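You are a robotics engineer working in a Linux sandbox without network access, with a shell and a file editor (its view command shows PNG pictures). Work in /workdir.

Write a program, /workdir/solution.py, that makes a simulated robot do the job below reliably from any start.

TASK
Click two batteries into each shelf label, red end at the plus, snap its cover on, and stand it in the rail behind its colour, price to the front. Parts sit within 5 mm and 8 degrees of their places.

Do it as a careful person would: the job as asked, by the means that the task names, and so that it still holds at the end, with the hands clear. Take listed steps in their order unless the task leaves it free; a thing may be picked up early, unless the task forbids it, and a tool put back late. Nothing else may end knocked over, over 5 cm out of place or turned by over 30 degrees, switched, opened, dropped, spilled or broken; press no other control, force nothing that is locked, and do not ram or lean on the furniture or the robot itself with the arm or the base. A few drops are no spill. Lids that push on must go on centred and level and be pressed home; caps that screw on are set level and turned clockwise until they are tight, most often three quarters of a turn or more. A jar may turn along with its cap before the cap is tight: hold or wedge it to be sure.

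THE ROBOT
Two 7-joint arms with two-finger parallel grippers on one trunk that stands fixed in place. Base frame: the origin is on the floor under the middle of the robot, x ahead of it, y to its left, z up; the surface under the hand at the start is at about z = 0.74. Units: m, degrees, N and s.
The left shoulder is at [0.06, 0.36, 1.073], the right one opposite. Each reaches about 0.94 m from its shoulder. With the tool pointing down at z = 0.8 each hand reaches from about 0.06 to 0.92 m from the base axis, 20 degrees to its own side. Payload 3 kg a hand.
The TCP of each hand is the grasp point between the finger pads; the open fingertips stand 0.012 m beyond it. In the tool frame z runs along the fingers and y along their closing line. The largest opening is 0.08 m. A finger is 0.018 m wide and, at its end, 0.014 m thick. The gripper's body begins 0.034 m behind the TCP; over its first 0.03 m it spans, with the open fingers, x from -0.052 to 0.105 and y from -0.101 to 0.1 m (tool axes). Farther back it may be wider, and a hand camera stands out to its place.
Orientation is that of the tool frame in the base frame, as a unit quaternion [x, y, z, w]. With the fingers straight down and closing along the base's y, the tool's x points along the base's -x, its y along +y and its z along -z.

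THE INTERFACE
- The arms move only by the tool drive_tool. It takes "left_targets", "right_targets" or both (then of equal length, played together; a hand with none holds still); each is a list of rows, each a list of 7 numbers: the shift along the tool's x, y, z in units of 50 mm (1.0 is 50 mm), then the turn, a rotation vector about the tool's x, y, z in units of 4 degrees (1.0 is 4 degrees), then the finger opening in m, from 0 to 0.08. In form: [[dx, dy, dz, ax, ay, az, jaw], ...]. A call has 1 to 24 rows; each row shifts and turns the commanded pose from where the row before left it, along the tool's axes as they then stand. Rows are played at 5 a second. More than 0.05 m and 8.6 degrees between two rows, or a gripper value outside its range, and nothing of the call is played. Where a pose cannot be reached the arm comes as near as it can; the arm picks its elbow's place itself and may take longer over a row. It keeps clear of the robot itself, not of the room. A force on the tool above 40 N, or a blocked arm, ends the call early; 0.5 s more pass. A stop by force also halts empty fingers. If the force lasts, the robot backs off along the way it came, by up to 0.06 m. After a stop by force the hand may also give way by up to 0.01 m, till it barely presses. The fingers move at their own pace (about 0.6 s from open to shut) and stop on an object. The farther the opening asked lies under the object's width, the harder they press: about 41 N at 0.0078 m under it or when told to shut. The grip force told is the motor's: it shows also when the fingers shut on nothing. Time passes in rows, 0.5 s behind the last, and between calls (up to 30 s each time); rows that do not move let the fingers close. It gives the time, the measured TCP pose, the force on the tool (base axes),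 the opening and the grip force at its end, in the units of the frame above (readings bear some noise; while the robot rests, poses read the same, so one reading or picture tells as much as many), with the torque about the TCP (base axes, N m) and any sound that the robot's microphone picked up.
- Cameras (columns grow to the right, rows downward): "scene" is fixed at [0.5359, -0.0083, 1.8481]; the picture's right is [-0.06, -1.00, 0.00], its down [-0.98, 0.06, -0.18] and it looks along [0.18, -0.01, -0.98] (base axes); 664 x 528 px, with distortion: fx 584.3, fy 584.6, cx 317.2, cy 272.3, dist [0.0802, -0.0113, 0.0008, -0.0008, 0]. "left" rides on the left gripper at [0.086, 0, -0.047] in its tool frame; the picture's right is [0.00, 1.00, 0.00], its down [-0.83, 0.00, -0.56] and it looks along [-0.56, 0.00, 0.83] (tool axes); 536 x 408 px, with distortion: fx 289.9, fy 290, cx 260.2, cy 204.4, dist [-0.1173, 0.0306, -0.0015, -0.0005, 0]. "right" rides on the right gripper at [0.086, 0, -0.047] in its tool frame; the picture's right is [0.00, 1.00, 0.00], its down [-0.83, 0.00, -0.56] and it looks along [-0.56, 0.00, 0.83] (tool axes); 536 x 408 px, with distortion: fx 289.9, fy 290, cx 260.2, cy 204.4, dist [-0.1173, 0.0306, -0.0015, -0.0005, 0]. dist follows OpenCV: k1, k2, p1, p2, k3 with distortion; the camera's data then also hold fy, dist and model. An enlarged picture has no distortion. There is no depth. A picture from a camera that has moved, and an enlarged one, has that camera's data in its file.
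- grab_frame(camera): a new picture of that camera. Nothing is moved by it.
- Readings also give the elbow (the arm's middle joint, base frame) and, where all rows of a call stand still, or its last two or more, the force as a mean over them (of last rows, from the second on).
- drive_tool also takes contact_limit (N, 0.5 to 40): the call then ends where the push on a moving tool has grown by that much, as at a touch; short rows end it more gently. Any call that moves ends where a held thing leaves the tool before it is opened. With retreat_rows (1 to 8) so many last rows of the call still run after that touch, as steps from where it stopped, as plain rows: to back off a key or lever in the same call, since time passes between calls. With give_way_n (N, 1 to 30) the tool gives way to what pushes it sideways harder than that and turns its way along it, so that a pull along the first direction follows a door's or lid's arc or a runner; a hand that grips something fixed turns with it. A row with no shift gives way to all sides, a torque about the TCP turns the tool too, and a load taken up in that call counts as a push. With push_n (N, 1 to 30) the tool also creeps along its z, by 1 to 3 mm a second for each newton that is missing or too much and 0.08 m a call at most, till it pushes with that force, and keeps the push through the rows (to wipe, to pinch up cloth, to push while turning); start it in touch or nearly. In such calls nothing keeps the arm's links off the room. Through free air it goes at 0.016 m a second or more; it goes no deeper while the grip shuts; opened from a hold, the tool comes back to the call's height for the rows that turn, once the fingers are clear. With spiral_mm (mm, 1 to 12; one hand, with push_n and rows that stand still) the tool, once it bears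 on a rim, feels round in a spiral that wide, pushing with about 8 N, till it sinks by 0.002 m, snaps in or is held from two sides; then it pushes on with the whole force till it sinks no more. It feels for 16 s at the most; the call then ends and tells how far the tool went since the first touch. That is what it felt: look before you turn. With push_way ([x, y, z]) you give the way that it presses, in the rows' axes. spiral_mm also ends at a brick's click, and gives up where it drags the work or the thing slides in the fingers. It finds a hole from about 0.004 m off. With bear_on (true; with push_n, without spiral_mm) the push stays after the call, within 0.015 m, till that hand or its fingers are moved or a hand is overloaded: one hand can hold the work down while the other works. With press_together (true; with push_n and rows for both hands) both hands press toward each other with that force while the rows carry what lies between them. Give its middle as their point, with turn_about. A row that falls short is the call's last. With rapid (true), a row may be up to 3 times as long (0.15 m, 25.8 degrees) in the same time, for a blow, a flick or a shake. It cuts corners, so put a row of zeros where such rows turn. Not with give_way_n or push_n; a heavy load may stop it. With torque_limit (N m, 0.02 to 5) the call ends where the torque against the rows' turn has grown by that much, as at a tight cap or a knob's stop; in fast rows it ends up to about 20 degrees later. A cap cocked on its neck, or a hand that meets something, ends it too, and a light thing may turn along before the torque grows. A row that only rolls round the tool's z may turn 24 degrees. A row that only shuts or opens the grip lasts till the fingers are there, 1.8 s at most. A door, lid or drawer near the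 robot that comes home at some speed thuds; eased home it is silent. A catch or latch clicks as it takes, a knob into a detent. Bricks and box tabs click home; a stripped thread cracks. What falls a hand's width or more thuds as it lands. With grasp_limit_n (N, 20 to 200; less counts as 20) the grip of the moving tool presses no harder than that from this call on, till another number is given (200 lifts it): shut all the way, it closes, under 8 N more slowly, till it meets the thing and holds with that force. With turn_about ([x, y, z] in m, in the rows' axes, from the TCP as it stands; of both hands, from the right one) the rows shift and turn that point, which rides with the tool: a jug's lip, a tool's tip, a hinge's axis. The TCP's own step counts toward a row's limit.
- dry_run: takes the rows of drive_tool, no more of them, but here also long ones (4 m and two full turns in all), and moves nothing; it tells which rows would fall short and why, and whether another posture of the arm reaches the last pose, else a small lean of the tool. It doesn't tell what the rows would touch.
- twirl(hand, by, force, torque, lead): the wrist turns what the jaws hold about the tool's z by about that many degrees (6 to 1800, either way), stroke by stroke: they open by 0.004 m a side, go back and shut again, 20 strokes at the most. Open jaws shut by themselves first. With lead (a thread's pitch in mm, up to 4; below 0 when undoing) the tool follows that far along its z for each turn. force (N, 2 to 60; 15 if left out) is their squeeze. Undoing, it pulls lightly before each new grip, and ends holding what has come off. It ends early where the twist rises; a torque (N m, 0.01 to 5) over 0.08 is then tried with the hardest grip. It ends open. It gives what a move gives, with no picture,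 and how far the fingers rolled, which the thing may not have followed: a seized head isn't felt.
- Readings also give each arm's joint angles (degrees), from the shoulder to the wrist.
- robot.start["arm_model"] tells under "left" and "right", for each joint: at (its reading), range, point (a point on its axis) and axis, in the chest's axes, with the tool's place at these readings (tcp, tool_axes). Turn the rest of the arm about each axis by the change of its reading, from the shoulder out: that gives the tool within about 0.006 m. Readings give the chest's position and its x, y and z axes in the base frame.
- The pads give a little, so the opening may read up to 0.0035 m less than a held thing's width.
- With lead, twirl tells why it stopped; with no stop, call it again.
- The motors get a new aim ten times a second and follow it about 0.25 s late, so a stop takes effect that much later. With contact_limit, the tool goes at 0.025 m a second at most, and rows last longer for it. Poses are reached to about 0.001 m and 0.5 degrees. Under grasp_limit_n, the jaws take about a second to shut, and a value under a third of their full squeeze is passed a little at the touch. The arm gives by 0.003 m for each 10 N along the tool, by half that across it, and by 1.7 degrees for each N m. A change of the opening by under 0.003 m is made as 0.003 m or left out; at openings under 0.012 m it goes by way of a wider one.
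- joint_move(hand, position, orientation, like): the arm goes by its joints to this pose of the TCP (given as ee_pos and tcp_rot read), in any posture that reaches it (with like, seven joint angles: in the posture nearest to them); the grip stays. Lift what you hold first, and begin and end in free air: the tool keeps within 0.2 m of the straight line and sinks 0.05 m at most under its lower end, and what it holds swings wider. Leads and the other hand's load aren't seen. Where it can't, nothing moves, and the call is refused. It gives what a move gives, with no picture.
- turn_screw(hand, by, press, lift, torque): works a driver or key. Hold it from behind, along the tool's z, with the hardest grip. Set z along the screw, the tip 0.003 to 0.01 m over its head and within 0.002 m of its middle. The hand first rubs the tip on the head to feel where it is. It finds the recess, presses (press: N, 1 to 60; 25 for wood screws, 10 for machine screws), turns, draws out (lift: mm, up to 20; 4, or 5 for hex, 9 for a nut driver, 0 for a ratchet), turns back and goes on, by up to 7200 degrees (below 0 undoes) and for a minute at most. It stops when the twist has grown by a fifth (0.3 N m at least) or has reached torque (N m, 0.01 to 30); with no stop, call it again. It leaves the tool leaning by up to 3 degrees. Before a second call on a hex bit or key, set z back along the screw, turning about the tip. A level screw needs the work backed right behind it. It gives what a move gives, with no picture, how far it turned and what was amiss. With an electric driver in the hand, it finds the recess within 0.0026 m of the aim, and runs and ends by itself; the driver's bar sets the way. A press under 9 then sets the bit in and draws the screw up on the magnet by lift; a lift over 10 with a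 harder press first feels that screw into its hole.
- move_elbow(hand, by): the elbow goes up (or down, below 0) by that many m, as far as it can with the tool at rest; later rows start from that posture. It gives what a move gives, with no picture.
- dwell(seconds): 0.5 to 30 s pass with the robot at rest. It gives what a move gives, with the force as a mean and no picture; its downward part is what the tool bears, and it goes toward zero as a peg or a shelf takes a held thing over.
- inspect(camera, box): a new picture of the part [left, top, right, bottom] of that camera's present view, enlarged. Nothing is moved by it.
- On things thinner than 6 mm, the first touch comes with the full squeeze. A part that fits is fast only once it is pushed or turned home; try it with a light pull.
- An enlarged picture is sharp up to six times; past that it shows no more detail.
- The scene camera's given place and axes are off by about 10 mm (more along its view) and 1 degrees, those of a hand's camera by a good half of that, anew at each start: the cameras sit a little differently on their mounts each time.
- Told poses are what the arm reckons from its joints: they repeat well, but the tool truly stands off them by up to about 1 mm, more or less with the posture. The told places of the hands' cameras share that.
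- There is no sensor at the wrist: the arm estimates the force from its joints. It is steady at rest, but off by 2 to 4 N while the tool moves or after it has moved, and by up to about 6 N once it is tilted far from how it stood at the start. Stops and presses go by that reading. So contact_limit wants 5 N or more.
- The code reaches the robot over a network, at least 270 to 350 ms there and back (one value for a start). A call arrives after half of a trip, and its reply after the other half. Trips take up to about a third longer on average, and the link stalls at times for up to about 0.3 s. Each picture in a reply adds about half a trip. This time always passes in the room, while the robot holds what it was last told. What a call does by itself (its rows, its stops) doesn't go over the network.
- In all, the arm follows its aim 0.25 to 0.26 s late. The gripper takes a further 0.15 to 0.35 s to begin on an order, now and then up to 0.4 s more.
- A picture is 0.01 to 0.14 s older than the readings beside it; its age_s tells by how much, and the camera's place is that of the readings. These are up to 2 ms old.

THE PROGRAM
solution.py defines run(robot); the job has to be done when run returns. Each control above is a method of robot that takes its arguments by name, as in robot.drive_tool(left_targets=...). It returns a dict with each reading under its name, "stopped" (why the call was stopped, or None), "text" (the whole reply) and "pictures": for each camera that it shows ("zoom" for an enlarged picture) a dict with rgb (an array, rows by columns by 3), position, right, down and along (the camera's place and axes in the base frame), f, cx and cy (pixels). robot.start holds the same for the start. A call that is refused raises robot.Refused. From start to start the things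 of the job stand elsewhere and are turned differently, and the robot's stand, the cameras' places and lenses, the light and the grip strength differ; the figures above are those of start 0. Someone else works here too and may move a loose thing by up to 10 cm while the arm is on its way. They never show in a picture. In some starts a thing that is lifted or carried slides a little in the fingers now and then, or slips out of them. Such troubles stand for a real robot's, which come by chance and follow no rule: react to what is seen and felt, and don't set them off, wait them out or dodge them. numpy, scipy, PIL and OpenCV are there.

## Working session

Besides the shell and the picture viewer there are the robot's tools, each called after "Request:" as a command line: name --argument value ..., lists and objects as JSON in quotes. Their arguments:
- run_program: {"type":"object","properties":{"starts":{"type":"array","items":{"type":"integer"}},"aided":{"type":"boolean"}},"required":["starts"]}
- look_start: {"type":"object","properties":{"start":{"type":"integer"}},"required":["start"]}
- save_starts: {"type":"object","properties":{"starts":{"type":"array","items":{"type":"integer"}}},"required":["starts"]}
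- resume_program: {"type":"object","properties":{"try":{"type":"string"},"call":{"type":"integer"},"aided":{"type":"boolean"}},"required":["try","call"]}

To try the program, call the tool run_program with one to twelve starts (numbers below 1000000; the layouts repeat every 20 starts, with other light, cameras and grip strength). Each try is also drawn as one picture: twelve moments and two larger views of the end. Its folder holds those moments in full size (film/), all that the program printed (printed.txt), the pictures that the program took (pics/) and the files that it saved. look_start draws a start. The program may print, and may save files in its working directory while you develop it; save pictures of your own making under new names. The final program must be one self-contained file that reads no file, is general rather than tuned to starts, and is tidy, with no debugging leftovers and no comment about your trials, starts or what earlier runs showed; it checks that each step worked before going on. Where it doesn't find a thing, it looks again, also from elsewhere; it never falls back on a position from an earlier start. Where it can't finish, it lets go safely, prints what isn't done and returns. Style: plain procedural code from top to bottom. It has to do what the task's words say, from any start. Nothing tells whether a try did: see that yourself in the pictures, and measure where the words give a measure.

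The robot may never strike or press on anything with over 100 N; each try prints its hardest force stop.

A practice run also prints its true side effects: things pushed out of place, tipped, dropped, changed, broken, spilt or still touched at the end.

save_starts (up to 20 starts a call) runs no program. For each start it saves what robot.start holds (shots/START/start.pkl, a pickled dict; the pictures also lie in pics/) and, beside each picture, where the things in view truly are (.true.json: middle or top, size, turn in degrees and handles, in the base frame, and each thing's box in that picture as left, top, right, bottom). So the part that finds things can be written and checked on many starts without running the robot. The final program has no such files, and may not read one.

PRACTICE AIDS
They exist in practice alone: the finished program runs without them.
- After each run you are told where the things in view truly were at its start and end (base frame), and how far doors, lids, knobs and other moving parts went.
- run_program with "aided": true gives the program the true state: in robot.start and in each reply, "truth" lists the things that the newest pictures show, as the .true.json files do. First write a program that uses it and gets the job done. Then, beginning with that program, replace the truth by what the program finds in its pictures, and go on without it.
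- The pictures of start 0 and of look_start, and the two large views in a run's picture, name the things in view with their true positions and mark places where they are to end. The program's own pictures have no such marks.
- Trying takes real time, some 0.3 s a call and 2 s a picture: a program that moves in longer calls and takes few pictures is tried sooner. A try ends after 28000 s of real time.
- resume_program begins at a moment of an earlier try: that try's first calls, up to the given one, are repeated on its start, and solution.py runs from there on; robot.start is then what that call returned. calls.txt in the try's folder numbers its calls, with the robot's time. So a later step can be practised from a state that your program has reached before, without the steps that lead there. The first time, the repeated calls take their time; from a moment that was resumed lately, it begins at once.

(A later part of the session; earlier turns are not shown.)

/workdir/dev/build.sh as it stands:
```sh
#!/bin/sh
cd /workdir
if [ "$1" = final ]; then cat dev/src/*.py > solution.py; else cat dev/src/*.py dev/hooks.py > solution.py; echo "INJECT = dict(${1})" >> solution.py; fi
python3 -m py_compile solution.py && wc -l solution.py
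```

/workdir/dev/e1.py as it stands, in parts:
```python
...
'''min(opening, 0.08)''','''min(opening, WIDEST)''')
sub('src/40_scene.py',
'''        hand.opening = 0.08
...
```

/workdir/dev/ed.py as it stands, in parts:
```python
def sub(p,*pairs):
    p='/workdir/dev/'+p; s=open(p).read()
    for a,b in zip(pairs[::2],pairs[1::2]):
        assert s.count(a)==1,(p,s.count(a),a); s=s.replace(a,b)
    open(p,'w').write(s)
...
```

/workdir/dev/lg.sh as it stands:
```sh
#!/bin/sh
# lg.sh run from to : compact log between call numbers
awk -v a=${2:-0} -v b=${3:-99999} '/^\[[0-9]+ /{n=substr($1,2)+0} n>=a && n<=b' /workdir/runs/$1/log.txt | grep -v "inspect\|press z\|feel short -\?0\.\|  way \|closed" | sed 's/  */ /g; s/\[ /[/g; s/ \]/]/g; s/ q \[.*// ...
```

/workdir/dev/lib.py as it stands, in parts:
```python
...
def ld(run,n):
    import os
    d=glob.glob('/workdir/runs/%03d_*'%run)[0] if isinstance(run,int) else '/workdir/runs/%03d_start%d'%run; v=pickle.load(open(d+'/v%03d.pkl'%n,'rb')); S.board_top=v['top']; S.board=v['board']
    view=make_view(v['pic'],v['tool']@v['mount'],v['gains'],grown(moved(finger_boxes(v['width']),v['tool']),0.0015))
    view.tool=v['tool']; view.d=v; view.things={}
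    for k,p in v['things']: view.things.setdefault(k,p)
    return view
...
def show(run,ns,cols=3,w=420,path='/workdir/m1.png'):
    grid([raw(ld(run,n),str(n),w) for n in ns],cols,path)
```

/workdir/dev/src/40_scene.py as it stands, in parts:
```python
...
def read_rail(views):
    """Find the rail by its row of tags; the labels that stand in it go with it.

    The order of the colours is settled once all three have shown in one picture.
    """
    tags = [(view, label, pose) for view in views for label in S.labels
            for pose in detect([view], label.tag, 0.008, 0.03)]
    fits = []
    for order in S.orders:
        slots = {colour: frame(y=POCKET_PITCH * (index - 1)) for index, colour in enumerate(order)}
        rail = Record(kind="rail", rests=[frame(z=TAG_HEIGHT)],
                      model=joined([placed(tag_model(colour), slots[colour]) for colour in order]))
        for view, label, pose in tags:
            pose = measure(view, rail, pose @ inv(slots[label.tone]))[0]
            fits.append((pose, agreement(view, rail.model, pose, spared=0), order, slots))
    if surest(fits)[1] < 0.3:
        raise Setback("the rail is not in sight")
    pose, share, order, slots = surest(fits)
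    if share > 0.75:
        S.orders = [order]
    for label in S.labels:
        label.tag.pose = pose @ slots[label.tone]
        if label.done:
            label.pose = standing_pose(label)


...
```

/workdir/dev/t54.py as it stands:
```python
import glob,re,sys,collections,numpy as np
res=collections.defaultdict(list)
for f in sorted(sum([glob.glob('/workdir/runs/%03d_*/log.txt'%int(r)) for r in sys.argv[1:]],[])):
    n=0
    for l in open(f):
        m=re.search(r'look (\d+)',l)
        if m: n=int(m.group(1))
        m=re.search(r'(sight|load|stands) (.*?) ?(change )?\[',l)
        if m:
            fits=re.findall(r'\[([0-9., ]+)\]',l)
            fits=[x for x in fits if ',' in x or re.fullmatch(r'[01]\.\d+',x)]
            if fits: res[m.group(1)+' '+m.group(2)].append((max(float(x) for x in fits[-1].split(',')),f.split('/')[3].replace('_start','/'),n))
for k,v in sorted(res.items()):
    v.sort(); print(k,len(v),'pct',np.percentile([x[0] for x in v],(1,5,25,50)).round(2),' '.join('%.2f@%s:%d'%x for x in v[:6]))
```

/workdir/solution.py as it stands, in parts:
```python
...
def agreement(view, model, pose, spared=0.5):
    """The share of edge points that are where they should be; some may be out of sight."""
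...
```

```bash
cd /workdir; grep -n "SETBACK" runs/048_start1{60,61,63,65,71,72}/log.txt | cut -c1-170; c=$(grep SETBACK runs/048_start165/log.txt | head -1 | sed 's/^\[\([0-9]*\).*/\1/'); W=150 dev/lg.sh 048_start165 $((c-8)) $((c+75))
```

```text
runs/048_start160/log.txt:303:[300 599s] !! SETBACK the pink label has slipped out of the right hand [0.99]
runs/048_start161/log.txt:113:[106 229s] !! SETBACK the cover is not where it was [0.0, 0.0]
runs/048_start163/log.txt:178:[173 341s] !! SETBACK the teal label has slipped out of the right hand [0.98, 0.98]
runs/048_start163/log.txt:299:[278 532s] !! SETBACK the cover has slipped out of the right hand [1.0, 1.0]
runs/048_start165/log.txt:59:[49 136s] !! SETBACK the yellow label has slipped out of the right hand [1.0, 1.0]
runs/048_start165/log.txt:103:[74 194s] !! SETBACK the battery is not where it was [0.0, 0.0]
runs/048_start165/log.txt:406:[379 745s] !! SETBACK a part is not in sight [0.92, 0.9]
runs/048_start171/log.txt:236:[231 459s] !! SETBACK the cover is not where it was [0.0, 0.0]
runs/048_start172/log.txt:235:[231 448s] !! SETBACK the cover is not where it was [0.0, 0.0]
[42 123s] look 17 right
[42 123s] sight yellow label [595.4 -54.2 749.2 -91.7 -0. -0.] err [-0.6 -0.2 1.7] trueyaw -2.0 tilt 0 [1.0, 1.0]
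[49 136s] * drive_tool ['right_targets'] stopped in row 12 (right hand): the held thing left the tool; the commanded pose is now the measured one ['st
[49 136s] !! SETBACK the yellow label has slipped out of the right hand [1.0, 1.0]
[49 136s] == recover 
[51 141s] == survey 
[53 144s] look 18 left
[55 147s] look 19 left
[58 153s] look 20 right
[60 157s] look 21 right
[60 157s] scene board [[465.0, 800.0], [-575.0, 275.0]] 
 pink label [585.8 -260.2 749.2 0.2] 
 yellow label [586. -46.9 749.2 -27.6] 
 teal label [585.5 -149.7 749.2 0.] 
 pink tag [700.2 -55.1 761.7 0.3] 
 yellow tag [700.7 -150.1 761.7 0.3] 
 teal tag [701.2 -245.1 761.7 0.3] 
 battery [713. 210.6 762.4 -90.3] 
 battery [552.7 210.8 762.4 -90.1] 
 battery [632.7 209.4 762.4 89.1] 
 battery [712.4 109.4 762.4 89.1] 
 battery [632.4 110.5 762.4 -90.1] 
 battery [716.7 -238.4 768.3 -90.4] 
 cover [542.5 -409.6 749.2 0.1] 
 cover [633.1 -453.4 749.2 -75.5] 
 cover [730.6 -425.8 749.2 -58.8]
[60 157s] == look_closer 
[62 177s] look 22 right
[62 177s] sight pink label [585.2 -260.2 749.2 0.1 0. -0.] err [-0.8 -0.2 1.7] trueyaw 90.0 tilt 0 [1.0, 0.99]
[64 179s] look 23 right
[64 179s] sight teal label [585.5 -149.8 749.2 0. 0. 0.] err [-0.5 0.2 1.7] trueyaw 90.0 tilt 0 [0.99, 0.98]
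[66 182s] look 24 right
[66 182s] sight yellow label [585.7 -46.4 749.2 -27.4 0. -0.] err [-1.3 -0.4 1.7] trueyaw 62.0 tilt 0 [0.96, 0.91]
[68 186s] look 25 right
[68 186s] sight cover [632.9 -453. 749.2 -75.2 0. -0.] err [-1.1 -0. 1.2] trueyaw 15.0 tilt 0 [1.0, 1.0]
[70 188s] look 26 right
[70 188s] sight cover [730.9 -427.2 749.2 -58.8 0. -0.] err [-1.1 -0.2 1.2] trueyaw 31.0 tilt 0 [1.0, 1.0]
[72 191s] look 27 right
[72 191s] sight cover [542.2 -410. 749.2 -0. -0. 0.] err [-0.8 -0. 1.2] trueyaw -90.0 tilt 0 [1.0, 1.0]
[74 194s] look 28 right
[74 194s] !! SETBACK the battery is not where it was [0.0, 0.0]
[77 202s] look 29 left
[77 202s] sight battery [713.4 109.2 762.4 89.7 0. 0.] err [0.4 -0.8 1.4] trueyaw 90.0 tilt 11 [0.86, 0.86]
[79 204s] look 30 left
[79 204s] sight battery [633.4 110.2 762.4 -90.2 -0. -0.] err [0.4 0.2 1.4] trueyaw -90.0 tilt 11 [0.94, 0.94]
[81 206s] look 31 left
[81 206s] sight battery [633.6 209.2 762.4 89.8 0. 0.] err [0.6 -0.8 1.4] trueyaw 90.0 tilt 11 [0.89, 0.88]
[83 209s] look 32 left
[83 209s] sight battery [713.5 210.4 762.4 -90.2 0. -0.] err [0.5 0.4 1.4] trueyaw -90.0 tilt 11 [0.91, 0.89]
[85 211s] look 33 left
[85 211s] sight battery [553.5 210.4 762.4 -90.2 -0. 0.] err [0.5 0.4 1.4] trueyaw -90.0 tilt 11 [0.95, 0.95]
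[85 211s] == lay_out yellow label
[88 219s] look 34 right
[88 219s] sight yellow label [586.4 -46.2 749.2 -27.5 0. 0.] err [-0.6 -0.2 1.7] trueyaw 62.0 tilt 0 [0.9, 0.91]
[96 233s] look 35 right
[96 233s] load yellow label change [-0. -0.1 0.2 0.1 -0.1 -0.1] [565.8 5.5 779. 89.7 -0.2 -0.1] err [0.8 -0.6 0.5] trueyaw 180.0 tilt 0 [1.0] w 0.058
[102 242s] == bring_part yellow label
[105 251s] look 36 left
[105 251s] sight battery [552.8 210.2 762.4 -90. -0. -0.] err [-0.2 0.2 1.4] trueyaw -90.0 tilt 11 [0.97, 0.97]
[113 265s] look 37 left
[113 265s] load battery change [-1.1 -0.2 -0.2 -0. -0.9 0.] [527.3 -48.7 798.4 -180. -0.9 -0.] err [-0.7 0.3 1.4] trueyaw 180.0 tilt 11 [0.81] w 0.009
[113 265s] sight yellow label [564.2 -28.8 749.2 89.4 -0. 0.] err [-0.8 0.2 1.7] trueyaw 180.0 tilt 0 [0.98, 0.98]
[119 274s] == press_in battery yellow label
[121 276s] look 38 left
[121 276s] sight yellow label [564.3 -28.6 749.2 89.4 -0. 0.] err [0.3 0.4 1.7] trueyaw 179.0 tilt 0 [0.91, 0.94]
[121 276s] seat [-0.5 0.1 -0.2 0. 1. 0.] [0.91]
[123 282s] * drive_tool ['left_targets'] None ['heard: snap']
```

```bash
cd /workdir; sh dev/build.sh; grep -h calibrated runs/04[0128]*/log.txt | sed 's/.*calibrated \([a-z]*\).*level \([0-9.]*\).*/\1 \2/' | python3 -c "
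import sys,numpy as np
r=[l.split() for l in sys.stdin]
for h in ('left','right'):
    a=np.array([float(x[1]) for x in r if x[0]==h]); print(h,len(a),a.mean().round(2),a.std().round(2),np.sort(a)[[0,1,-2,-1]])"
```

```text
1693 solution.py
left 32 748.31 0.71 [746.6 747.3 749.7 750. ]
right 32 747.84 0.56 [746.4 746.8 748.5 748.8]
```

Request:
run_program --starts '[177,162,166,167,169,170,173,174,176,178,180,182]' --aided true

```text
start 177: the program ran to its end; ended at 861 s after 424 calls; force stops 0; side effects: none; picture: runs/049_start177/film.png
truly, at the start (base frame, m): shelf label middle [0.536, -0.36, 0.755], turned 90.0 degrees; shelf label middle [0.545, -0.109, 0.755], turned 46.0 degrees; shelf label middle [0.549, -0.241, 0.755], turned 2.0 degrees; battery middle [0.663, 0.11, 0.761], turned -90.0 degrees; battery middle [0.663, 0.01, 0.761], turned 90.0 degrees; battery cover middle [0.673, -0.51, 0.755], turned -90.0 degrees; battery middle [0.583, 0.11, 0.761], turned 90.0 degrees; battery middle [0.583, 0.01, 0.761], turned -90.0 degrees; battery cover middle [0.583, -0.61, 0.755], turned -90.0 degrees; battery middle [0.503, 0.11, 0.761], turned -90.0 degrees; battery middle [0.503, 0.01, 0.761], turned 90.0 degrees; battery cover middle [0.493, -0.51, 0.755], turned -90.0 degrees; label rail middle [0.678, -0.25, 0.761], turned -90.0 degrees; green kit board middle [0.583, -0.25, 0.749], turned -90.0 degrees; shelf label leaflet middle [0.912, -0.276, 0.873], turned -79.0 degrees
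truly, at the end (base frame, m): shelf label middle [0.683, -0.154, 0.798], turned 90.0 degrees; shelf label middle [0.683, -0.25, 0.798], turned 90.0 degrees; shelf label middle [0.683, -0.345, 0.798], turned 90.0 degrees; battery middle [0.689, -0.154, 0.795], turned 90.0 degrees; battery middle [0.69, -0.154, 0.816], turned 90.0 degrees; battery cover middle [0.692, -0.345, 0.806], turned -90.0 degrees; battery middle [0.689, -0.345, 0.795], turned 90.0 degrees; battery middle [0.69, -0.345, 0.816], turned 90.0 degrees; battery cover middle [0.691, -0.154, 0.806], turned -90.0 degrees; battery middle [0.689, -0.25, 0.795], turned 90.0 degrees; battery middle [0.69, -0.25, 0.816], turned 90.0 degrees; battery cover middle [0.691, -0.25, 0.806], turned -90.0 degrees; green kit board middle [0.583, -0.25, 0.749], turned -90.0 degrees; label rail middle [0.678, -0.25, 0.761], turned -90.0 degrees
calls 424 looks 73 time 860.8 cpu 98

start 162: the program ran to its end; ended at 832 s after 415 calls; force stops 0; side effects: none; picture: runs/049_start162/film.png
truly, at the start (base frame, m): shelf label middle [0.678, -0.164, 0.755], turned 157.0 degrees; shelf label middle [0.686, 0.06, 0.755], turned 90.0 degrees; shelf label middle [0.686, -0.05, 0.755], turned 90.0 degrees; battery middle [0.813, 0.31, 0.761], turned -90.0 degrees; battery middle [0.813, 0.21, 0.761], turned 90.0 degrees; battery cover middle [0.823, -0.31, 0.755], turned -90.0 degrees; battery middle [0.733, 0.31, 0.761], turned 90.0 degrees; battery middle [0.733, 0.21, 0.761], turned -90.0 degrees; battery cover middle [0.728, -0.355, 0.755], turned 54.0 degrees; battery middle [0.653, 0.31, 0.761], turned -90.0 degrees; battery middle [0.653, 0.21, 0.761], turned 90.0 degrees;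 battery cover middle [0.643, -0.31, 0.755], turned -90.0 degrees; green kit board middle [0.733, -0.05, 0.749], turned -90.0 degrees
truly, at the end (base frame, m): shelf label middle [0.834, 0.045, 0.798], turned 90.0 degrees; shelf label middle [0.833, -0.05, 0.798], turned 90.0 degrees; shelf label middle [0.833, -0.146, 0.798], turned 90.0 degrees; battery middle [0.84, 0.045, 0.816], turned 90.0 degrees; battery middle [0.839, 0.045, 0.795], turned 90.0 degrees; battery cover middle [0.842, 0.045, 0.805], turned -90.0 degrees; battery middle [0.839, -0.146, 0.795], turned 90.0 degrees; battery middle [0.84, -0.146, 0.816], turned 90.0 degrees; battery cover middle [0.842, -0.146, 0.806], turned -90.0 degrees; battery middle [0.839, -0.05, 0.795], turned 90.0 degrees; battery middle [0.84, -0.05, 0.816], turned 90.0 degrees; battery cover middle [0.842, -0.05, 0.806], turned -90.0 degrees
calls 415 looks 73 time 832.3 cpu 164

start 166: the program ran to its end; ended at 808 s after 423 calls; force stops 0; side effects: none; picture: runs/049_start166/film.png
truly, at the start (base frame, m): shelf label middle [0.573, -0.234, 0.755], turned 67.0 degrees; shelf label middle [0.594, -0.009, 0.755], turned 65.0 degrees; shelf label middle [0.586, -0.15, 0.755], turned 90.0 degrees; battery middle [0.713, 0.21, 0.761], turned -90.0 degrees; battery middle [0.713, 0.11, 0.761], turned 90.0 degrees; battery cover middle [0.73, -0.434, 0.755], turned 8.0 degrees; battery middle [0.633, 0.21, 0.761], turned 90.0 degrees; battery middle [0.633, 0.11, 0.761], turned -90.0 degrees; battery cover middle [0.639, -0.547, 0.755], turned -61.0 degrees; battery middle [0.553, 0.21, 0.761], turned -90.0 degrees; battery middle [0.553, 0.11, 0.761], turned 90.0 degrees;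 battery cover middle [0.557, -0.42, 0.755], turned -114.0 degrees; label rail middle [0.728, -0.15, 0.761], turned -90.0 degrees; green kit board middle [0.633, -0.15, 0.749], turned -90.0 degrees; shelf label leaflet middle [0.965, -0.187, 0.873], turned -95.0 degrees
truly, at the end (base frame, m): shelf label middle [0.733, -0.055, 0.798], turned 90.0 degrees; shelf label middle [0.733, -0.15, 0.798], turned 90.0 degrees; shelf label middle [0.733, -0.244, 0.798], turned 90.0 degrees; battery middle [0.739, -0.055, 0.795], turned 90.0 degrees; battery middle [0.74, -0.055, 0.816], turned 90.0 degrees; battery cover middle [0.741, -0.244, 0.805], turned -90.0 degrees; battery middle [0.739, -0.244, 0.795], turned 90.0 degrees; battery middle [0.739, -0.15, 0.795], turned 90.0 degrees; battery cover middle [0.741, -0.055, 0.806], turned -90.0 degrees; battery middle [0.74, -0.244, 0.816], turned 90.0 degrees; battery middle [0.74, -0.15, 0.816], turned 90.0 degrees; battery cover middle [0.741, -0.15, 0.806], turned 90.0 degrees; green kit board middle [0.633, -0.15, 0.749], turned -90.0 degrees
calls 423 looks 73 time 807.5 cpu 79

start 167: the program ran to its end; ended at 799 s after 419 calls; force stops 0; side effects: none; picture: runs/049_start167/film.png
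truly, at the start (base frame, m): shelf label middle [0.536, -0.26, 0.755], turned 90.0 degrees; shelf label middle [0.536, -0.04, 0.755], turned 90.0 degrees; shelf label middle [0.539, -0.126, 0.755], turned 84.0 degrees; battery middle [0.663, 0.21, 0.761], turned -90.0 degrees; battery middle [0.663, 0.11, 0.761], turned 90.0 degrees; battery cover middle [0.689, -0.444, 0.755], turned 21.0 degrees; battery middle [0.583, 0.21, 0.761], turned 90.0 degrees; battery middle [0.583, 0.11, 0.761], turned -90.0 degrees; battery cover middle [0.583, -0.51, 0.755], turned -90.0 degrees; battery middle [0.503, 0.21, 0.761], turned -90.0 degrees; battery middle [0.503, 0.11, 0.761], turned 90.0 degrees; battery cover middle [0.476, -0.425, 0.755], turned -166.0 degrees; green kit board middle [0.583, -0.15, 0.749], turned -90.0 degrees; label rail middle [0.678, -0.15, 0.761], turned -90.0 degrees; shelf label leaflet middle [0.93, -0.194, 0.873], turned -82.0 degrees
truly, at the end (base frame, m): shelf label middle [0.683, -0.054, 0.798], turned 90.0 degrees; shelf label middle [0.683, -0.149, 0.798], turned 90.0 degrees; shelf label middle [0.684, -0.245, 0.798], turned 90.0 degrees; battery middle [0.689, -0.054, 0.795], turned 90.0 degrees; battery middle [0.69, -0.054, 0.816], turned 90.0 degrees; battery cover middle [0.691, -0.054, 0.806], turned -90.0 degrees; battery middle [0.689, -0.245, 0.795], turned 90.0 degrees; battery middle [0.69, -0.245, 0.816], turned 90.0 degrees; battery cover middle [0.692, -0.245, 0.806], turned -90.0 degrees; battery middle [0.689, -0.149, 0.795], turned 90.0 degrees; battery middle [0.69, -0.149, 0.816], turned 90.0 degrees; battery cover middle [0.692, -0.149, 0.806], turned 90.0 degrees; green kit board middle [0.583, -0.15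, 0.749], turned -90.0 degrees; label rail middle [0.678, -0.15, 0.761], turned -90.0 degrees
calls 419 looks 73 time 799.2 cpu 78

start 169: the program ran to its end; ended at 901 s after 464 calls; force stops 0; side effects: none; picture: runs/049_start169/film.png
truly, at the start (base frame, m): shelf label middle [0.636, -0.31, 0.755], turned 90.0 degrees; shelf label middle [0.643, -0.07, 0.755], turned -57.0 degrees; shelf label middle [0.659, -0.207, 0.755], turned -163.0 degrees; battery middle [0.763, 0.16, 0.761], turned -90.0 degrees; battery middle [0.763, 0.06, 0.761], turned 90.0 degrees; battery cover middle [0.761, -0.489, 0.755], turned -24.0 degrees; battery middle [0.683, 0.16, 0.761], turned 90.0 degrees; battery middle [0.683, 0.06, 0.761], turned -90.0 degrees; battery cover middle [0.682, -0.608, 0.755], turned -88.0 degrees; battery middle [0.603, 0.16, 0.761], turned -90.0 degrees; battery middle [0.603, 0.06, 0.761], turned 90.0 degrees; battery cover middle [0.609, -0.467, 0.755], turned -95.0 degrees; green kit board middle [0.683, -0.2, 0.749], turned -90.0 degrees; label rail middle [0.778, -0.2, 0.761], turned -90.0 degrees
truly, at the end (base frame, m): shelf label middle [0.783, -0.105, 0.798], turned 90.0 degrees; shelf label middle [0.783, -0.199, 0.798], turned 90.0 degrees; shelf label middle [0.783, -0.294, 0.798], turned 90.0 degrees; battery middle [0.79, -0.105, 0.816], turned 90.0 degrees; battery middle [0.789, -0.105, 0.795], turned 90.0 degrees; battery cover middle [0.791, -0.294, 0.805], turned -90.0 degrees; battery middle [0.789, -0.294, 0.795], turned 90.0 degrees; battery middle [0.79, -0.294, 0.816], turned 90.0 degrees; battery cover middle [0.791, -0.105, 0.806], turned -90.0 degrees; battery middle [0.789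, -0.199, 0.795], turned 90.0 degrees; battery middle [0.79, -0.199, 0.816], turned 89.0 degrees; battery cover middle [0.791, -0.199, 0.806], turned -90.0 degrees; green kit board middle [0.683, -0.2, 0.749], turned -90.0 degrees
Looking again: the pink label is not where it was.
calls 464 looks 94 time 901.2 cpu 112

start 170: the program ran to its end; ended at 885 s after 447 calls; force stops 0; side effects: none; picture: runs/049_start170/film.png
truly, at the start (base frame, m): shelf label middle [0.586, -0.21, 0.755], turned 90.0 degrees; shelf label middle [0.575, -0.015, 0.755], turned -79.0 degrees; shelf label middle [0.586, -0.1, 0.755], turned 90.0 degrees; battery middle [0.713, 0.26, 0.761], turned -90.0 degrees; battery middle [0.713, 0.16, 0.761], turned 90.0 degrees; battery cover middle [0.723, -0.36, 0.755], turned -90.0 degrees; battery middle [0.633, 0.26, 0.761], turned 90.0 degrees; battery middle [0.633, 0.16, 0.761], turned -90.0 degrees; battery cover middle [0.62, -0.4, 0.755], turned 178.0 degrees; battery middle [0.553, 0.26, 0.761], turned -90.0 degrees; battery middle [0.553, 0.16, 0.761], turned 90.0 degrees; battery cover middle [0.543, -0.36, 0.755], turned -90.0 degrees; green kit board middle [0.633, -0.1, 0.749], turned -90.0 degrees; label rail middle [0.728, -0.1, 0.761], turned -90.0 degrees; shelf label leaflet middle [0.959, -0.177, 0.873], turned -89.0 degrees
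truly, at the end (base frame, m): shelf label middle [0.733, -0.004, 0.798], turned 90.0 degrees; shelf label middle [0.733, -0.1, 0.798], turned 90.0 degrees; shelf label middle [0.733, -0.194, 0.798], turned 90.0 degrees; battery middle [0.739, -0.004, 0.795], turned 90.0 degrees; battery middle [0.74, -0.004, 0.816], turned 90.0 degrees; battery cover middle [0.741, -0.004, 0.806], turned -90.0 degrees; battery cover middle [0.741, -0.194, 0.806], turned 90.0 degrees; battery cover middle [0.741, -0.1, 0.806], turned -90.0 degrees
Looking again: the battery has slipped out of the left hand.
calls 447 looks 81 time 884.9 cpu 117

start 173: the program ran to its end; ended at 808 s after 417 calls; force stops 0; side effects: none; picture: runs/049_start173/film.png
truly, at the start (base frame, m): shelf label middle [0.536, -0.21, 0.755], turned 90.0 degrees; shelf label middle [0.536, 0.01, 0.755], turned 90.0 degrees; shelf label middle [0.536, -0.1, 0.755], turned 90.0 degrees; battery middle [0.663, 0.26, 0.761], turned -90.0 degrees; battery middle [0.663, 0.16, 0.761], turned 90.0 degrees; battery cover middle [0.673, -0.36, 0.755], turned -90.0 degrees; battery middle [0.583, 0.26, 0.761], turned 90.0 degrees; battery middle [0.583, 0.16, 0.761], turned -90.0 degrees; battery cover middle [0.567, -0.467, 0.755], turned -173.0 degrees; battery middle [0.503, 0.26, 0.761], turned -90.0 degrees; battery middle [0.503, 0.16, 0.761], turned 90.0 degrees; battery cover middle [0.493, -0.36, 0.755], turned -90.0 degrees; green kit board middle [0.583, -0.1, 0.749], turned -90.0 degrees; label rail middle [0.678, -0.1, 0.761], turned -90.0 degrees; shelf label leaflet middle [0.921, -0.101, 0.873], turned -100.0 degrees
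truly, at the end (base frame, m): shelf label middle [0.683, -0.005, 0.798], turned 90.0 degrees; shelf label middle [0.683, -0.1, 0.798], turned 90.0 degrees; shelf label middle [0.682, -0.196, 0.798], turned 90.0 degrees; battery middle [0.689, -0.005, 0.795], turned 90.0 degrees; battery middle [0.69, -0.005, 0.816], turned 90.0 degrees; battery cover middle [0.692, -0.005, 0.806], turned -90.0 degrees; battery middle [0.688, -0.196, 0.795], turned 90.0 degrees; battery middle [0.689, -0.1, 0.795], turned 90.0 degrees; battery cover middle [0.69, -0.196, 0.806], turned 90.0 degrees; battery middle [0.688, -0.196, 0.816], turned 90.0 degrees; battery middle [0.69, -0.1, 0.816], turned 90.0 degrees; battery cover middle [0.692, -0.1, 0.806], turned -90.0 degrees; security tag middle [0.498, -0.79, 0.75], turned -110.0 degrees; green kit board middle [0.583, -0.1, 0.749], turned -90.0 degrees
calls 417 looks 73 time 808.0 cpu 71

start 174: the program ran to its end; ended at 796 s after 407 calls; force stops 0; side effects: none; picture: runs/049_start174/film.png
truly, at the start (base frame, m): shelf label middle [0.534, -0.173, 0.755], turned -103.0 degrees; shelf label middle [0.533, 0.096, 0.755], turned -169.0 degrees; shelf label middle [0.524, -0.03, 0.755], turned -10.0 degrees; battery middle [0.663, 0.31, 0.761], turned -90.0 degrees; battery middle [0.663, 0.21, 0.761], turned 90.0 degrees; battery cover middle [0.673, -0.31, 0.755], turned -90.0 degrees; battery middle [0.583, 0.31, 0.761], turned 90.0 degrees; battery middle [0.583, 0.21, 0.761], turned -90.0 degrees; battery cover middle [0.584, -0.436, 0.755], turned 18.0 degrees; battery middle [0.503, 0.31, 0.761], turned -90.0 degrees; battery middle [0.503, 0.21, 0.761], turned 90.0 degrees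; battery cover middle [0.493, -0.31, 0.755], turned -90.0 degrees; label rail middle [0.678, -0.05, 0.761], turned -90.0 degrees; green kit board middle [0.583, -0.05, 0.749], turned -90.0 degrees; shelf label leaflet middle [0.903, -0.068, 0.873], turned -87.0 degrees
truly, at the end (base frame, m): shelf label middle [0.683, 0.045, 0.798], turned 90.0 degrees; shelf label middle [0.683, -0.049, 0.798], turned 90.0 degrees; shelf label middle [0.683, -0.146, 0.798], turned 90.0 degrees; battery middle [0.689, 0.045, 0.795], turned 90.0 degrees; battery middle [0.69, 0.045, 0.816], turned 90.0 degrees; battery cover middle [0.691, 0.045, 0.806], turned -90.0 degrees; battery middle [0.689, -0.146, 0.795], turned 90.0 degrees; battery middle [0.689, -0.049, 0.795], turned 90.0 degrees; battery cover middle [0.691, -0.146, 0.806], turned -90.0 degrees; battery middle [0.69, -0.146, 0.816], turned 90.0 degrees; battery middle [0.69, -0.049, 0.816], turned 90.0 degrees; battery cover middle [0.691, -0.049, 0.806], turned -90.0 degrees; security tag middle [0.498, -0.74, 0.75], turned -110.0 degrees
calls 407 looks 71 time 795.6 cpu 83

start 176: the program ran to its end; ended at 829 s after 424 calls; force stops 0; side effects: none; picture: runs/049_start176/film.png
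truly, at the start (base frame, m): shelf label middle [0.581, -0.269, 0.755], turned -94.0 degrees; shelf label middle [0.58, -0.013, 0.755], turned -6.0 degrees; shelf label middle [0.586, -0.15, 0.755], turned 90.0 degrees; battery middle [0.713, 0.21, 0.761], turned -90.0 degrees; battery middle [0.713, 0.11, 0.761], turned 90.0 degrees; battery cover middle [0.723, -0.41, 0.755], turned -90.0 degrees; battery middle [0.633, 0.21, 0.761], turned 90.0 degrees; battery middle [0.633, 0.11, 0.761], turned -90.0 degrees; battery cover middle [0.642, -0.447, 0.755], turned 146.0 degrees; battery middle [0.553, 0.21, 0.761], turned -90.0 degrees; battery middle [0.553, 0.11, 0.761], turned 90.0 degrees; battery cover middle [0.543, -0.41, 0.755], turned -90.0 degrees; green kit board middle [0.633, -0.15, 0.749], turned -90.0 degrees; label rail middle [0.728, -0.15, 0.761], turned -90.0 degrees; shelf label leaflet middle [0.938, -0.132, 0.873], turned -84.0 degrees
truly, at the end (base frame, m): shelf label middle [0.733, -0.055, 0.798], turned 90.0 degrees; shelf label middle [0.733, -0.15, 0.798], turned 90.0 degrees; shelf label middle [0.733, -0.244, 0.798], turned 90.0 degrees; battery middle [0.739, -0.055, 0.795], turned 90.0 degrees; battery middle [0.74, -0.055, 0.816], turned 90.0 degrees; battery cover middle [0.741, -0.055, 0.806], turned -90.0 degrees; battery middle [0.739, -0.244, 0.795], turned 90.0 degrees; battery middle [0.74, -0.244, 0.816], turned 90.0 degrees; battery cover middle [0.741, -0.244, 0.806], turned 90.0 degrees; battery middle [0.739, -0.15, 0.795], turned 90.0 degrees; battery middle [0.74, -0.15, 0.816], turned 90.0 degrees; battery cover middle [0.741, -0.15, 0.806], turned -90.0 degrees; green kit board middle [0.633, -0.15, 0.749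], turned -90.0 degrees
calls 424 looks 73 time 829.3 cpu 71

start 178: the program ran to its end; ended at 816 s after 421 calls; force stops 0; side effects: none; picture: runs/049_start178/film.png
truly, at the start (base frame, m): shelf label middle [0.576, -0.287, 0.755], turned 61.0 degrees; shelf label middle [0.586, -0.09, 0.755], turned 90.0 degrees; shelf label middle [0.586, -0.2, 0.755], turned 90.0 degrees; battery middle [0.713, 0.16, 0.761], turned -90.0 degrees; battery middle [0.713, 0.06, 0.761], turned 90.0 degrees; battery cover middle [0.723, -0.46, 0.755], turned -90.0 degrees; battery middle [0.633, 0.16, 0.761], turned 90.0 degrees; battery middle [0.633, 0.06, 0.761], turned -90.0 degrees; battery cover middle [0.64, -0.509, 0.755], turned -16.0 degrees; battery middle [0.553, 0.16, 0.761], turned -90.0 degrees; battery middle [0.553, 0.06, 0.761], turned 90.0 degrees; battery cover middle [0.543, -0.46, 0.755], turned -90.0 degrees; green kit board middle [0.633, -0.2, 0.749], turned -90.0 degrees; label rail middle [0.728, -0.2, 0.761], turned -90.0 degrees
truly, at the end (base frame, m): shelf label middle [0.733, -0.105, 0.798], turned 90.0 degrees; shelf label middle [0.733, -0.199, 0.798], turned 90.0 degrees; shelf label middle [0.733, -0.295, 0.798], turned 90.0 degrees; battery middle [0.739, -0.105, 0.795], turned 90.0 degrees; battery middle [0.74, -0.105, 0.816], turned 90.0 degrees; battery cover middle [0.741, -0.105, 0.806], turned -90.0 degrees; battery middle [0.739, -0.295, 0.795], turned 90.0 degrees; battery middle [0.741, -0.295, 0.816], turned 90.0 degrees; battery cover middle [0.741, -0.295, 0.805], turned -90.0 degrees; battery middle [0.739, -0.199, 0.795], turned 90.0 degrees; battery middle [0.74, -0.199, 0.816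], turned 90.0 degrees; battery cover middle [0.741, -0.199, 0.806], turned -90.0 degrees; green kit board middle [0.633, -0.2, 0.749], turned -90.0 degrees; label rail middle [0.728, -0.2, 0.761], turned -90.0 degrees
calls 421 looks 73 time 816.1 cpu 80

start 180: the program ran to its end; ended at 909 s after 457 calls; force stops 0; side effects: none; picture: runs/049_start180/film.png
truly, at the start (base frame, m): shelf label middle [0.699, -0.201, 0.755], turned 154.0 degrees; shelf label middle [0.7, 0.026, 0.755], turned 81.0 degrees; shelf label middle [0.686, -0.1, 0.755], turned 90.0 degrees; battery middle [0.813, 0.26, 0.761], turned -90.0 degrees; battery middle [0.813, 0.16, 0.761], turned 90.0 degrees; battery cover middle [0.826, -0.377, 0.755], turned 46.0 degrees; battery middle [0.733, 0.26, 0.761], turned 90.0 degrees; battery middle [0.733, 0.16, 0.761], turned -90.0 degrees; battery cover middle [0.733, -0.46, 0.755], turned -90.0 degrees; battery middle [0.653, 0.26, 0.761], turned -90.0 degrees; battery middle [0.653, 0.16, 0.761], turned 90.0 degrees; battery cover middle [0.643, -0.36, 0.755], turned -90.0 degrees; green kit board middle [0.733, -0.1, 0.749], turned -90.0 degrees; label rail middle [0.828, -0.1, 0.761], turned -90.0 degrees
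truly, at the end (base frame, m): shelf label middle [0.833, -0.005, 0.798], turned 90.0 degrees; shelf label middle [0.833, -0.1, 0.798], turned 90.0 degrees; shelf label middle [0.833, -0.195, 0.798], turned 90.0 degrees; battery middle [0.84, -0.005, 0.816], turned 90.0 degrees; battery middle [0.839, -0.005, 0.795], turned 90.0 degrees; battery cover middle [0.841, -0.005, 0.806], turned 90.0 degrees; battery middle [0.839, -0.195, 0.795], turned 90.0 degrees; battery cover middle [0.841, -0.195, 0.806], turned -90.0 degrees; battery middle [0.84, -0.195, 0.816], turned 90.0 degrees; battery cover middle [0.841, -0.1, 0.805], turned -90.0 degrees
Looking again: the cover is not where it was.
calls 457 looks 84 time 909.2 cpu 88

start 182: the program ran to its end; ended at 867 s after 458 calls; force stops 0; side effects: none; picture: runs/049_start182/film.png
truly, at the start (base frame, m): shelf label middle [0.678, -0.163, 0.755], turned 157.0 degrees; shelf label middle [0.686, 0.06, 0.755], turned 90.0 degrees; shelf label middle [0.686, -0.05, 0.755], turned 90.0 degrees; battery middle [0.813, 0.31, 0.761], turned -90.0 degrees; battery middle [0.813, 0.21, 0.761], turned 90.0 degrees; battery cover middle [0.823, -0.31, 0.755], turned -90.0 degrees; battery middle [0.733, 0.31, 0.761], turned 90.0 degrees; battery middle [0.733, 0.21, 0.761], turned -90.0 degrees; battery cover middle [0.728, -0.355, 0.755], turned 54.0 degrees; battery middle [0.653, 0.31, 0.761], turned -90.0 degrees; battery middle [0.653, 0.21, 0.761], turned 90.0 degrees; battery cover middle [0.643, -0.31, 0.755], turned -90.0 degrees; green kit board middle [0.733, -0.05, 0.749], turned -90.0 degrees; label rail middle [0.828, -0.05, 0.761], turned -90.0 degrees; shelf label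 leaflet middle [1.046, -0.101, 0.873], turned -96.0 degrees
truly, at the end (base frame, m): shelf label middle [0.833, 0.045, 0.798], turned 90.0 degrees; shelf label middle [0.833, -0.05, 0.798], turned 90.0 degrees; shelf label middle [0.833, -0.145, 0.798], turned 90.0 degrees; battery middle [0.84, 0.045, 0.816], turned 90.0 degrees; battery middle [0.839, 0.045, 0.795], turned 90.0 degrees; battery cover middle [0.841, 0.045, 0.806], turned -90.0 degrees; battery middle [0.839, -0.145, 0.795], turned 90.0 degrees; battery middle [0.84, -0.145, 0.816], turned 90.0 degrees; battery cover middle [0.841, -0.145, 0.806], turned -90.0 degrees; battery cover middle [0.841, -0.05, 0.806], turned -90.0 degrees
Looking again: the yellow label has slipped out of the left hand.
calls 458 looks 87 time 866.4 cpu 95
```

```bash
cd /workdir; for s in 169 182; do c=$(grep SETBACK runs/049_start$s/log.txt | head -1 | sed 's/^\[\([0-9]*\).*/\1/'); W=150 dev/lg.sh 049_start$s $((c-12)) $((c+16)) | grep -v "^ \(battery\|.* tag\|cover\)"; grep SETBACK runs/049_start$s/log.txt; echo; done; python3 dev/t54.py 49 | cut -c1-150
```

```text
[11 16s] look 3 right
[13 20s] look 4 right
[15 39s] look 5 right
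[17 42s] look 6 right
[19 45s] look 7 right
[21 48s] look 8 right
[23 53s] look 9 right
[23 53s] !! SETBACK the pink label is not where it was [0.0, 0.25, 0.0, 0.25, 0.0, 0.0]
[23 53s] == recover 
[25 60s] == survey 
[27 63s] look 10 left
[29 66s] look 11 left
[32 73s] look 12 right
[34 76s] look 13 right
[36 110s] look 14 right
[38 112s] look 15 right
[23 53s] !! SETBACK the pink label is not where it was [0.0, 0.25, 0.0, 0.25, 0.0, 0.0]

[125 260s] * drive_tool ['right_targets'] None ['heard: snap']
[128 262s] look 30 right
[128 262s] sight yellow label [659. 67.7 747.4 90.6 -0. -0.] err [0. -1.3 -0.1] trueyaw -179.0 tilt 0 [1.0, 0.99]
[128 262s] == take_by_the_head yellow label
[131 272s] look 31 left
[131 272s] sight yellow label [658.6 68.3 747.4 90.7 -0. 0.] err [-0.4 -0.7 -0.1] trueyaw -179.0 tilt 0 [0.89, 0.9]
[137 281s] * drive_tool ['left_targets'] stopped in row 3 (left hand): the held thing left the tool; the commanded pose is now the measured one ['stop
[137 281s] !! SETBACK the yellow label has slipped out of the left hand [0.89, 0.9]
[137 281s] == recover 
[139 286s] == survey 
[141 288s] look 32 left
[143 292s] look 33 left
[146 299s] look 34 right
[148 302s] look 35 right
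[148 302s] scene board [[565.0, 900.0], [-480.0, 375.0]] 
 pink label [679.7 -165.8 747.4 66.8] 
 yellow label [659.6 68. 747.4 90.8] 
 teal label [686.5 -50.4 747.4 -0.4] 
[148 302s] == look_closer 
[150 319s] look 36 right
[150 319s] sight pink label [677.9 -164.5 747.4 66.7 -0. -0.] err [-0.1 -1.5 -0.1] trueyaw 157.0 tilt 0 [0.99, 0.99]
[152 321s] look 37 right
[152 321s] sight teal label [686.2 -50.8 747.4 -0.4 -0. -0.] err [0.2 -0.8 -0.1] trueyaw 90.0 tilt 0 [0.98, 0.98]
[137 281s] !! SETBACK the yellow label has slipped out of the left hand [0.89, 0.9]

load battery 72 pct [0.56 0.65 0.79 0.83] 0.56@049/162:38 0.56@049/162:56 0.57@049/166:24 0.59@049/162:24 0.70@049/166:38 0.70@049/166:60
load cover 36 pct [0.52 0.61 0.72 0.86] 0.47@049/162:46 0.61@049/166:28 0.61@049/169:67 0.63@049/166:64 0.64@049/166:46 0.65@049/178:46
load pink label 24 pct [0.78 0.78 0.87 0.99] 0.78@049/167:69 0.78@049/169:90 0.81@049/177:69 0.83@049/174:67 0.83@049/176:69 0.87@049/170:77
load teal label 24 pct [0.77 0.77 0.88 0.98] 0.77@049/167:51 0.77@049/170:51 0.77@049/174:49 0.80@049/169:72 0.81@049/176:51 0.86@049/166:51
load yellow label 23 pct [0.78 0.82 0.86 0.97] 0.77@049/162:18 0.82@049/167:33 0.83@049/169:39 0.83@049/170:33 0.85@049/173:33 0.85@049/174:31
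sight battery 86 pct [0.88 0.91 0.94 0.94] 0.85@049/169:33 0.88@049/169:32 0.89@049/169:35 0.89@049/169:37 0.91@049/180:54 0.91@049/182:42
sight cover 44 pct [1. 1. 1. 1.] 1.00@049/162:27 1.00@049/162:45 1.00@049/162:63 1.00@049/166:27 1.00@049/166:45 1.00@049/166:63
sight pink label 136 pct [0.85 0.89 0.95 0.98] 0.85@049/167:61 0.85@049/178:53 0.86@049/162:64 0.87@049/166:66 0.87@049/174:58 0.88@049/162:61
sight pink tag 36 pct [0.97 1.   1.   1.  ] 0.96@049/162:70 0.98@049/162:71 1.00@049/162:69 1.00@049/166:69 1.00@049/166:70 1.00@049/166:71
sight teal label 135 pct [0.83 0.84 0.95 0.97] 0.82@049/178:46 0.83@049/169:70 0.83@049/177:49 0.83@049/178:39 0.83@049/178:43 0.83@049/182:63
sight teal tag 36 pct [1. 1. 1. 1.] 1.00@049/162:51 1.00@049/162:52 1.00@049/162:73 1.00@049/166:51 1.00@049/166:52 1.00@049/166:73
sight yellow label 134 pct [0.85 0.88 0.95 0.98] 0.76@049/162:28 0.84@049/174:22 0.86@049/162:31 0.86@049/174:23 0.88@049/162:30 0.88@049/167:30
sight yellow tag 36 pct [0.97 1.   1.   1.  ] 0.96@049/169:54 1.00@049/162:33 1.00@049/162:34 1.00@049/162:72 1.00@049/166:33 1.00@049/166:34
stands  72 pct [0.75 0.78 0.81 0.85] 0.71@049/180:81 0.77@049/167:70 0.78@049/170:78 0.78@049/170:79 0.78@049/174:69 0.78@049/177:70
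```

```bash
cd /workdir/dev; cat > t51.py <<'EOF'
exec(open('lib2.py').read())
for n in (4,8,9,12): print(n,[(t['centre'],t['yaw']) for t in ld((49,169),n).d['truth'] if t['name']=='shelf label'])
show((49,169),(3,8,9,12),4,300)
EOF
python3 t51.py
```

```text
4 [([0.636, -0.31, 0.755], 90.0), ([0.643, -0.07, 0.755], -57.0), ([0.659, -0.207, 0.755], -163.0)]
8 [([0.636, -0.31, 0.755], 90.0), ([0.643, -0.07, 0.755], -57.0), ([0.659, -0.207, 0.755], -163.0)]
9 [([0.573, -0.318, 0.755], 92.0), ([0.643, -0.07, 0.755], -57.0), ([0.659, -0.207, 0.755], -163.0)]
12 [([0.573, -0.318, 0.755], 92.0), ([0.643, -0.07, 0.755], -57.0), ([0.659, -0.207, 0.755], -163.0)]
```

View /workdir/m1.png

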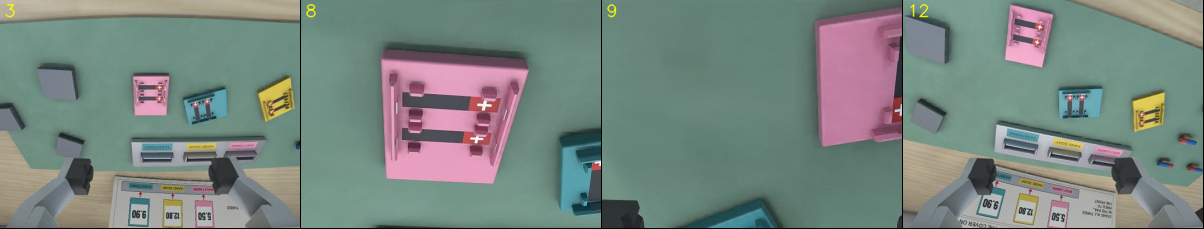

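```bash
cd /workdir/dev; cat > /tmp/e.py <<'EOF'
from ed import *
sub('src/40_scene.py','''            fits.append((pose, agreement(view, rail.model, pose, spared=0), order, slots))
''','''            if pose is not None:
                fits.append((pose, agreement(view, rail.model, pose, spared=0), order, slots))
''')
EOF
PYTHONPATH=. python3 /tmp/e.py; cd ..; sh dev/build.sh final; awk 'length>110 {print FILENAME": "FNR": "length}' dev/src/*.py; python3 -m pyflakes solution.py 2>&1 | head; python3 - <<'EOF'
import ast,re,collections
s=open('/workdir/solution.py').read(); t=ast.parse(s)
names=collections.Counter(n.id for n in ast.walk(t) if isinstance(n,ast.Name) and isinstance(n.ctx,ast.Load))
for n in t.body:
    if isinstance(n,(ast.FunctionDef,ast.ClassDef)) and names[n.name]==0: print('unused',n.name)
    if isinstance(n,ast.Assign):
        for x in n.targets:
            if isinstance(x,ast.Name) and names[x.id]==0: print('unused',x.id)
    if isinstance(n,ast.FunctionDef):
        used={m.id for m in ast.walk(n) if isinstance(m,ast.Name) and isinstance(m.ctx,ast.Load)}
        for a in n.args.args:
            if a.arg not in used: print('arg',n.name,a.arg)
        for m in ast.walk(n):
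            if isinstance(m,ast.Name) and isinstance(m.ctx,ast.Store) and m.id not in used and m.id!='_': print('var',n.name,m.id)
print('no docstring:',[n.name for n in t.body if isinstance(n,ast.FunctionDef) and not ast.get_docstring(n)])
attrs=collections.Counter(n.attr for n in ast.walk(t) if isinstance(n,ast.Attribute) and isinstance(n.ctx,ast.Load))
for n in ast.walk(t):
    if isinstance(n,ast.Call) and getattr(n.func,'id','')=='Record':
        for k in n.keywords:
            if k.arg and attrs[k.arg]==0: print('field',k.arg)
    if isinstance(n,ast.Attribute) and isinstance(n.ctx,ast.Store) and attrs[n.attr]==0: print('attr',n.attr)
EOF
```

```text
1574 solution.py
dev/src/20_vision.py: 26: 117
dev/src/20_vision.py: 119: 114
dev/src/30_motion.py: 28: 112
dev/src/30_motion.py: 88: 112
dev/src/40_scene.py: 33: 111
dev/src/40_scene.py: 97: 115
dev/src/40_scene.py: 172: 118
dev/src/40_scene.py: 340: 111
dev/src/40_scene.py: 344: 115
dev/src/50_steps.py: 148: 114
dev/src/50_steps.py: 149: 112
dev/src/50_steps.py: 231: 113
dev/src/50_steps.py: 333: 113
python3.13: No module named pyflakes
var search score
var search score
unused run
no docstring: ['frame', 'alike', 'carry', 'unit', 'wrap', 'heading', 'moved', 'grown', 'finger_boxes', 'palm_boxes', 'edge', 'rectangle', 'placed', 'joined', 'slab', 'cover_model', 'battery_seat', 'cover_seat', 'label_model', 'ramp', 'camera_pose', 'make_view', 'project', 'in_picture', 'tones_at', 'check_grips', 'move', 'grip', 'make_room_for', 'new_battery', 'new_cover', 'new_label', 'standing_pose', 'face_up', 'loose_things', 'known_things', 'bulk', 'ground_at', 'nearest_rest', 'lowest_rest', 'take', 'let_go', 'failures_near', 'work', 'begin', 'run']
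```

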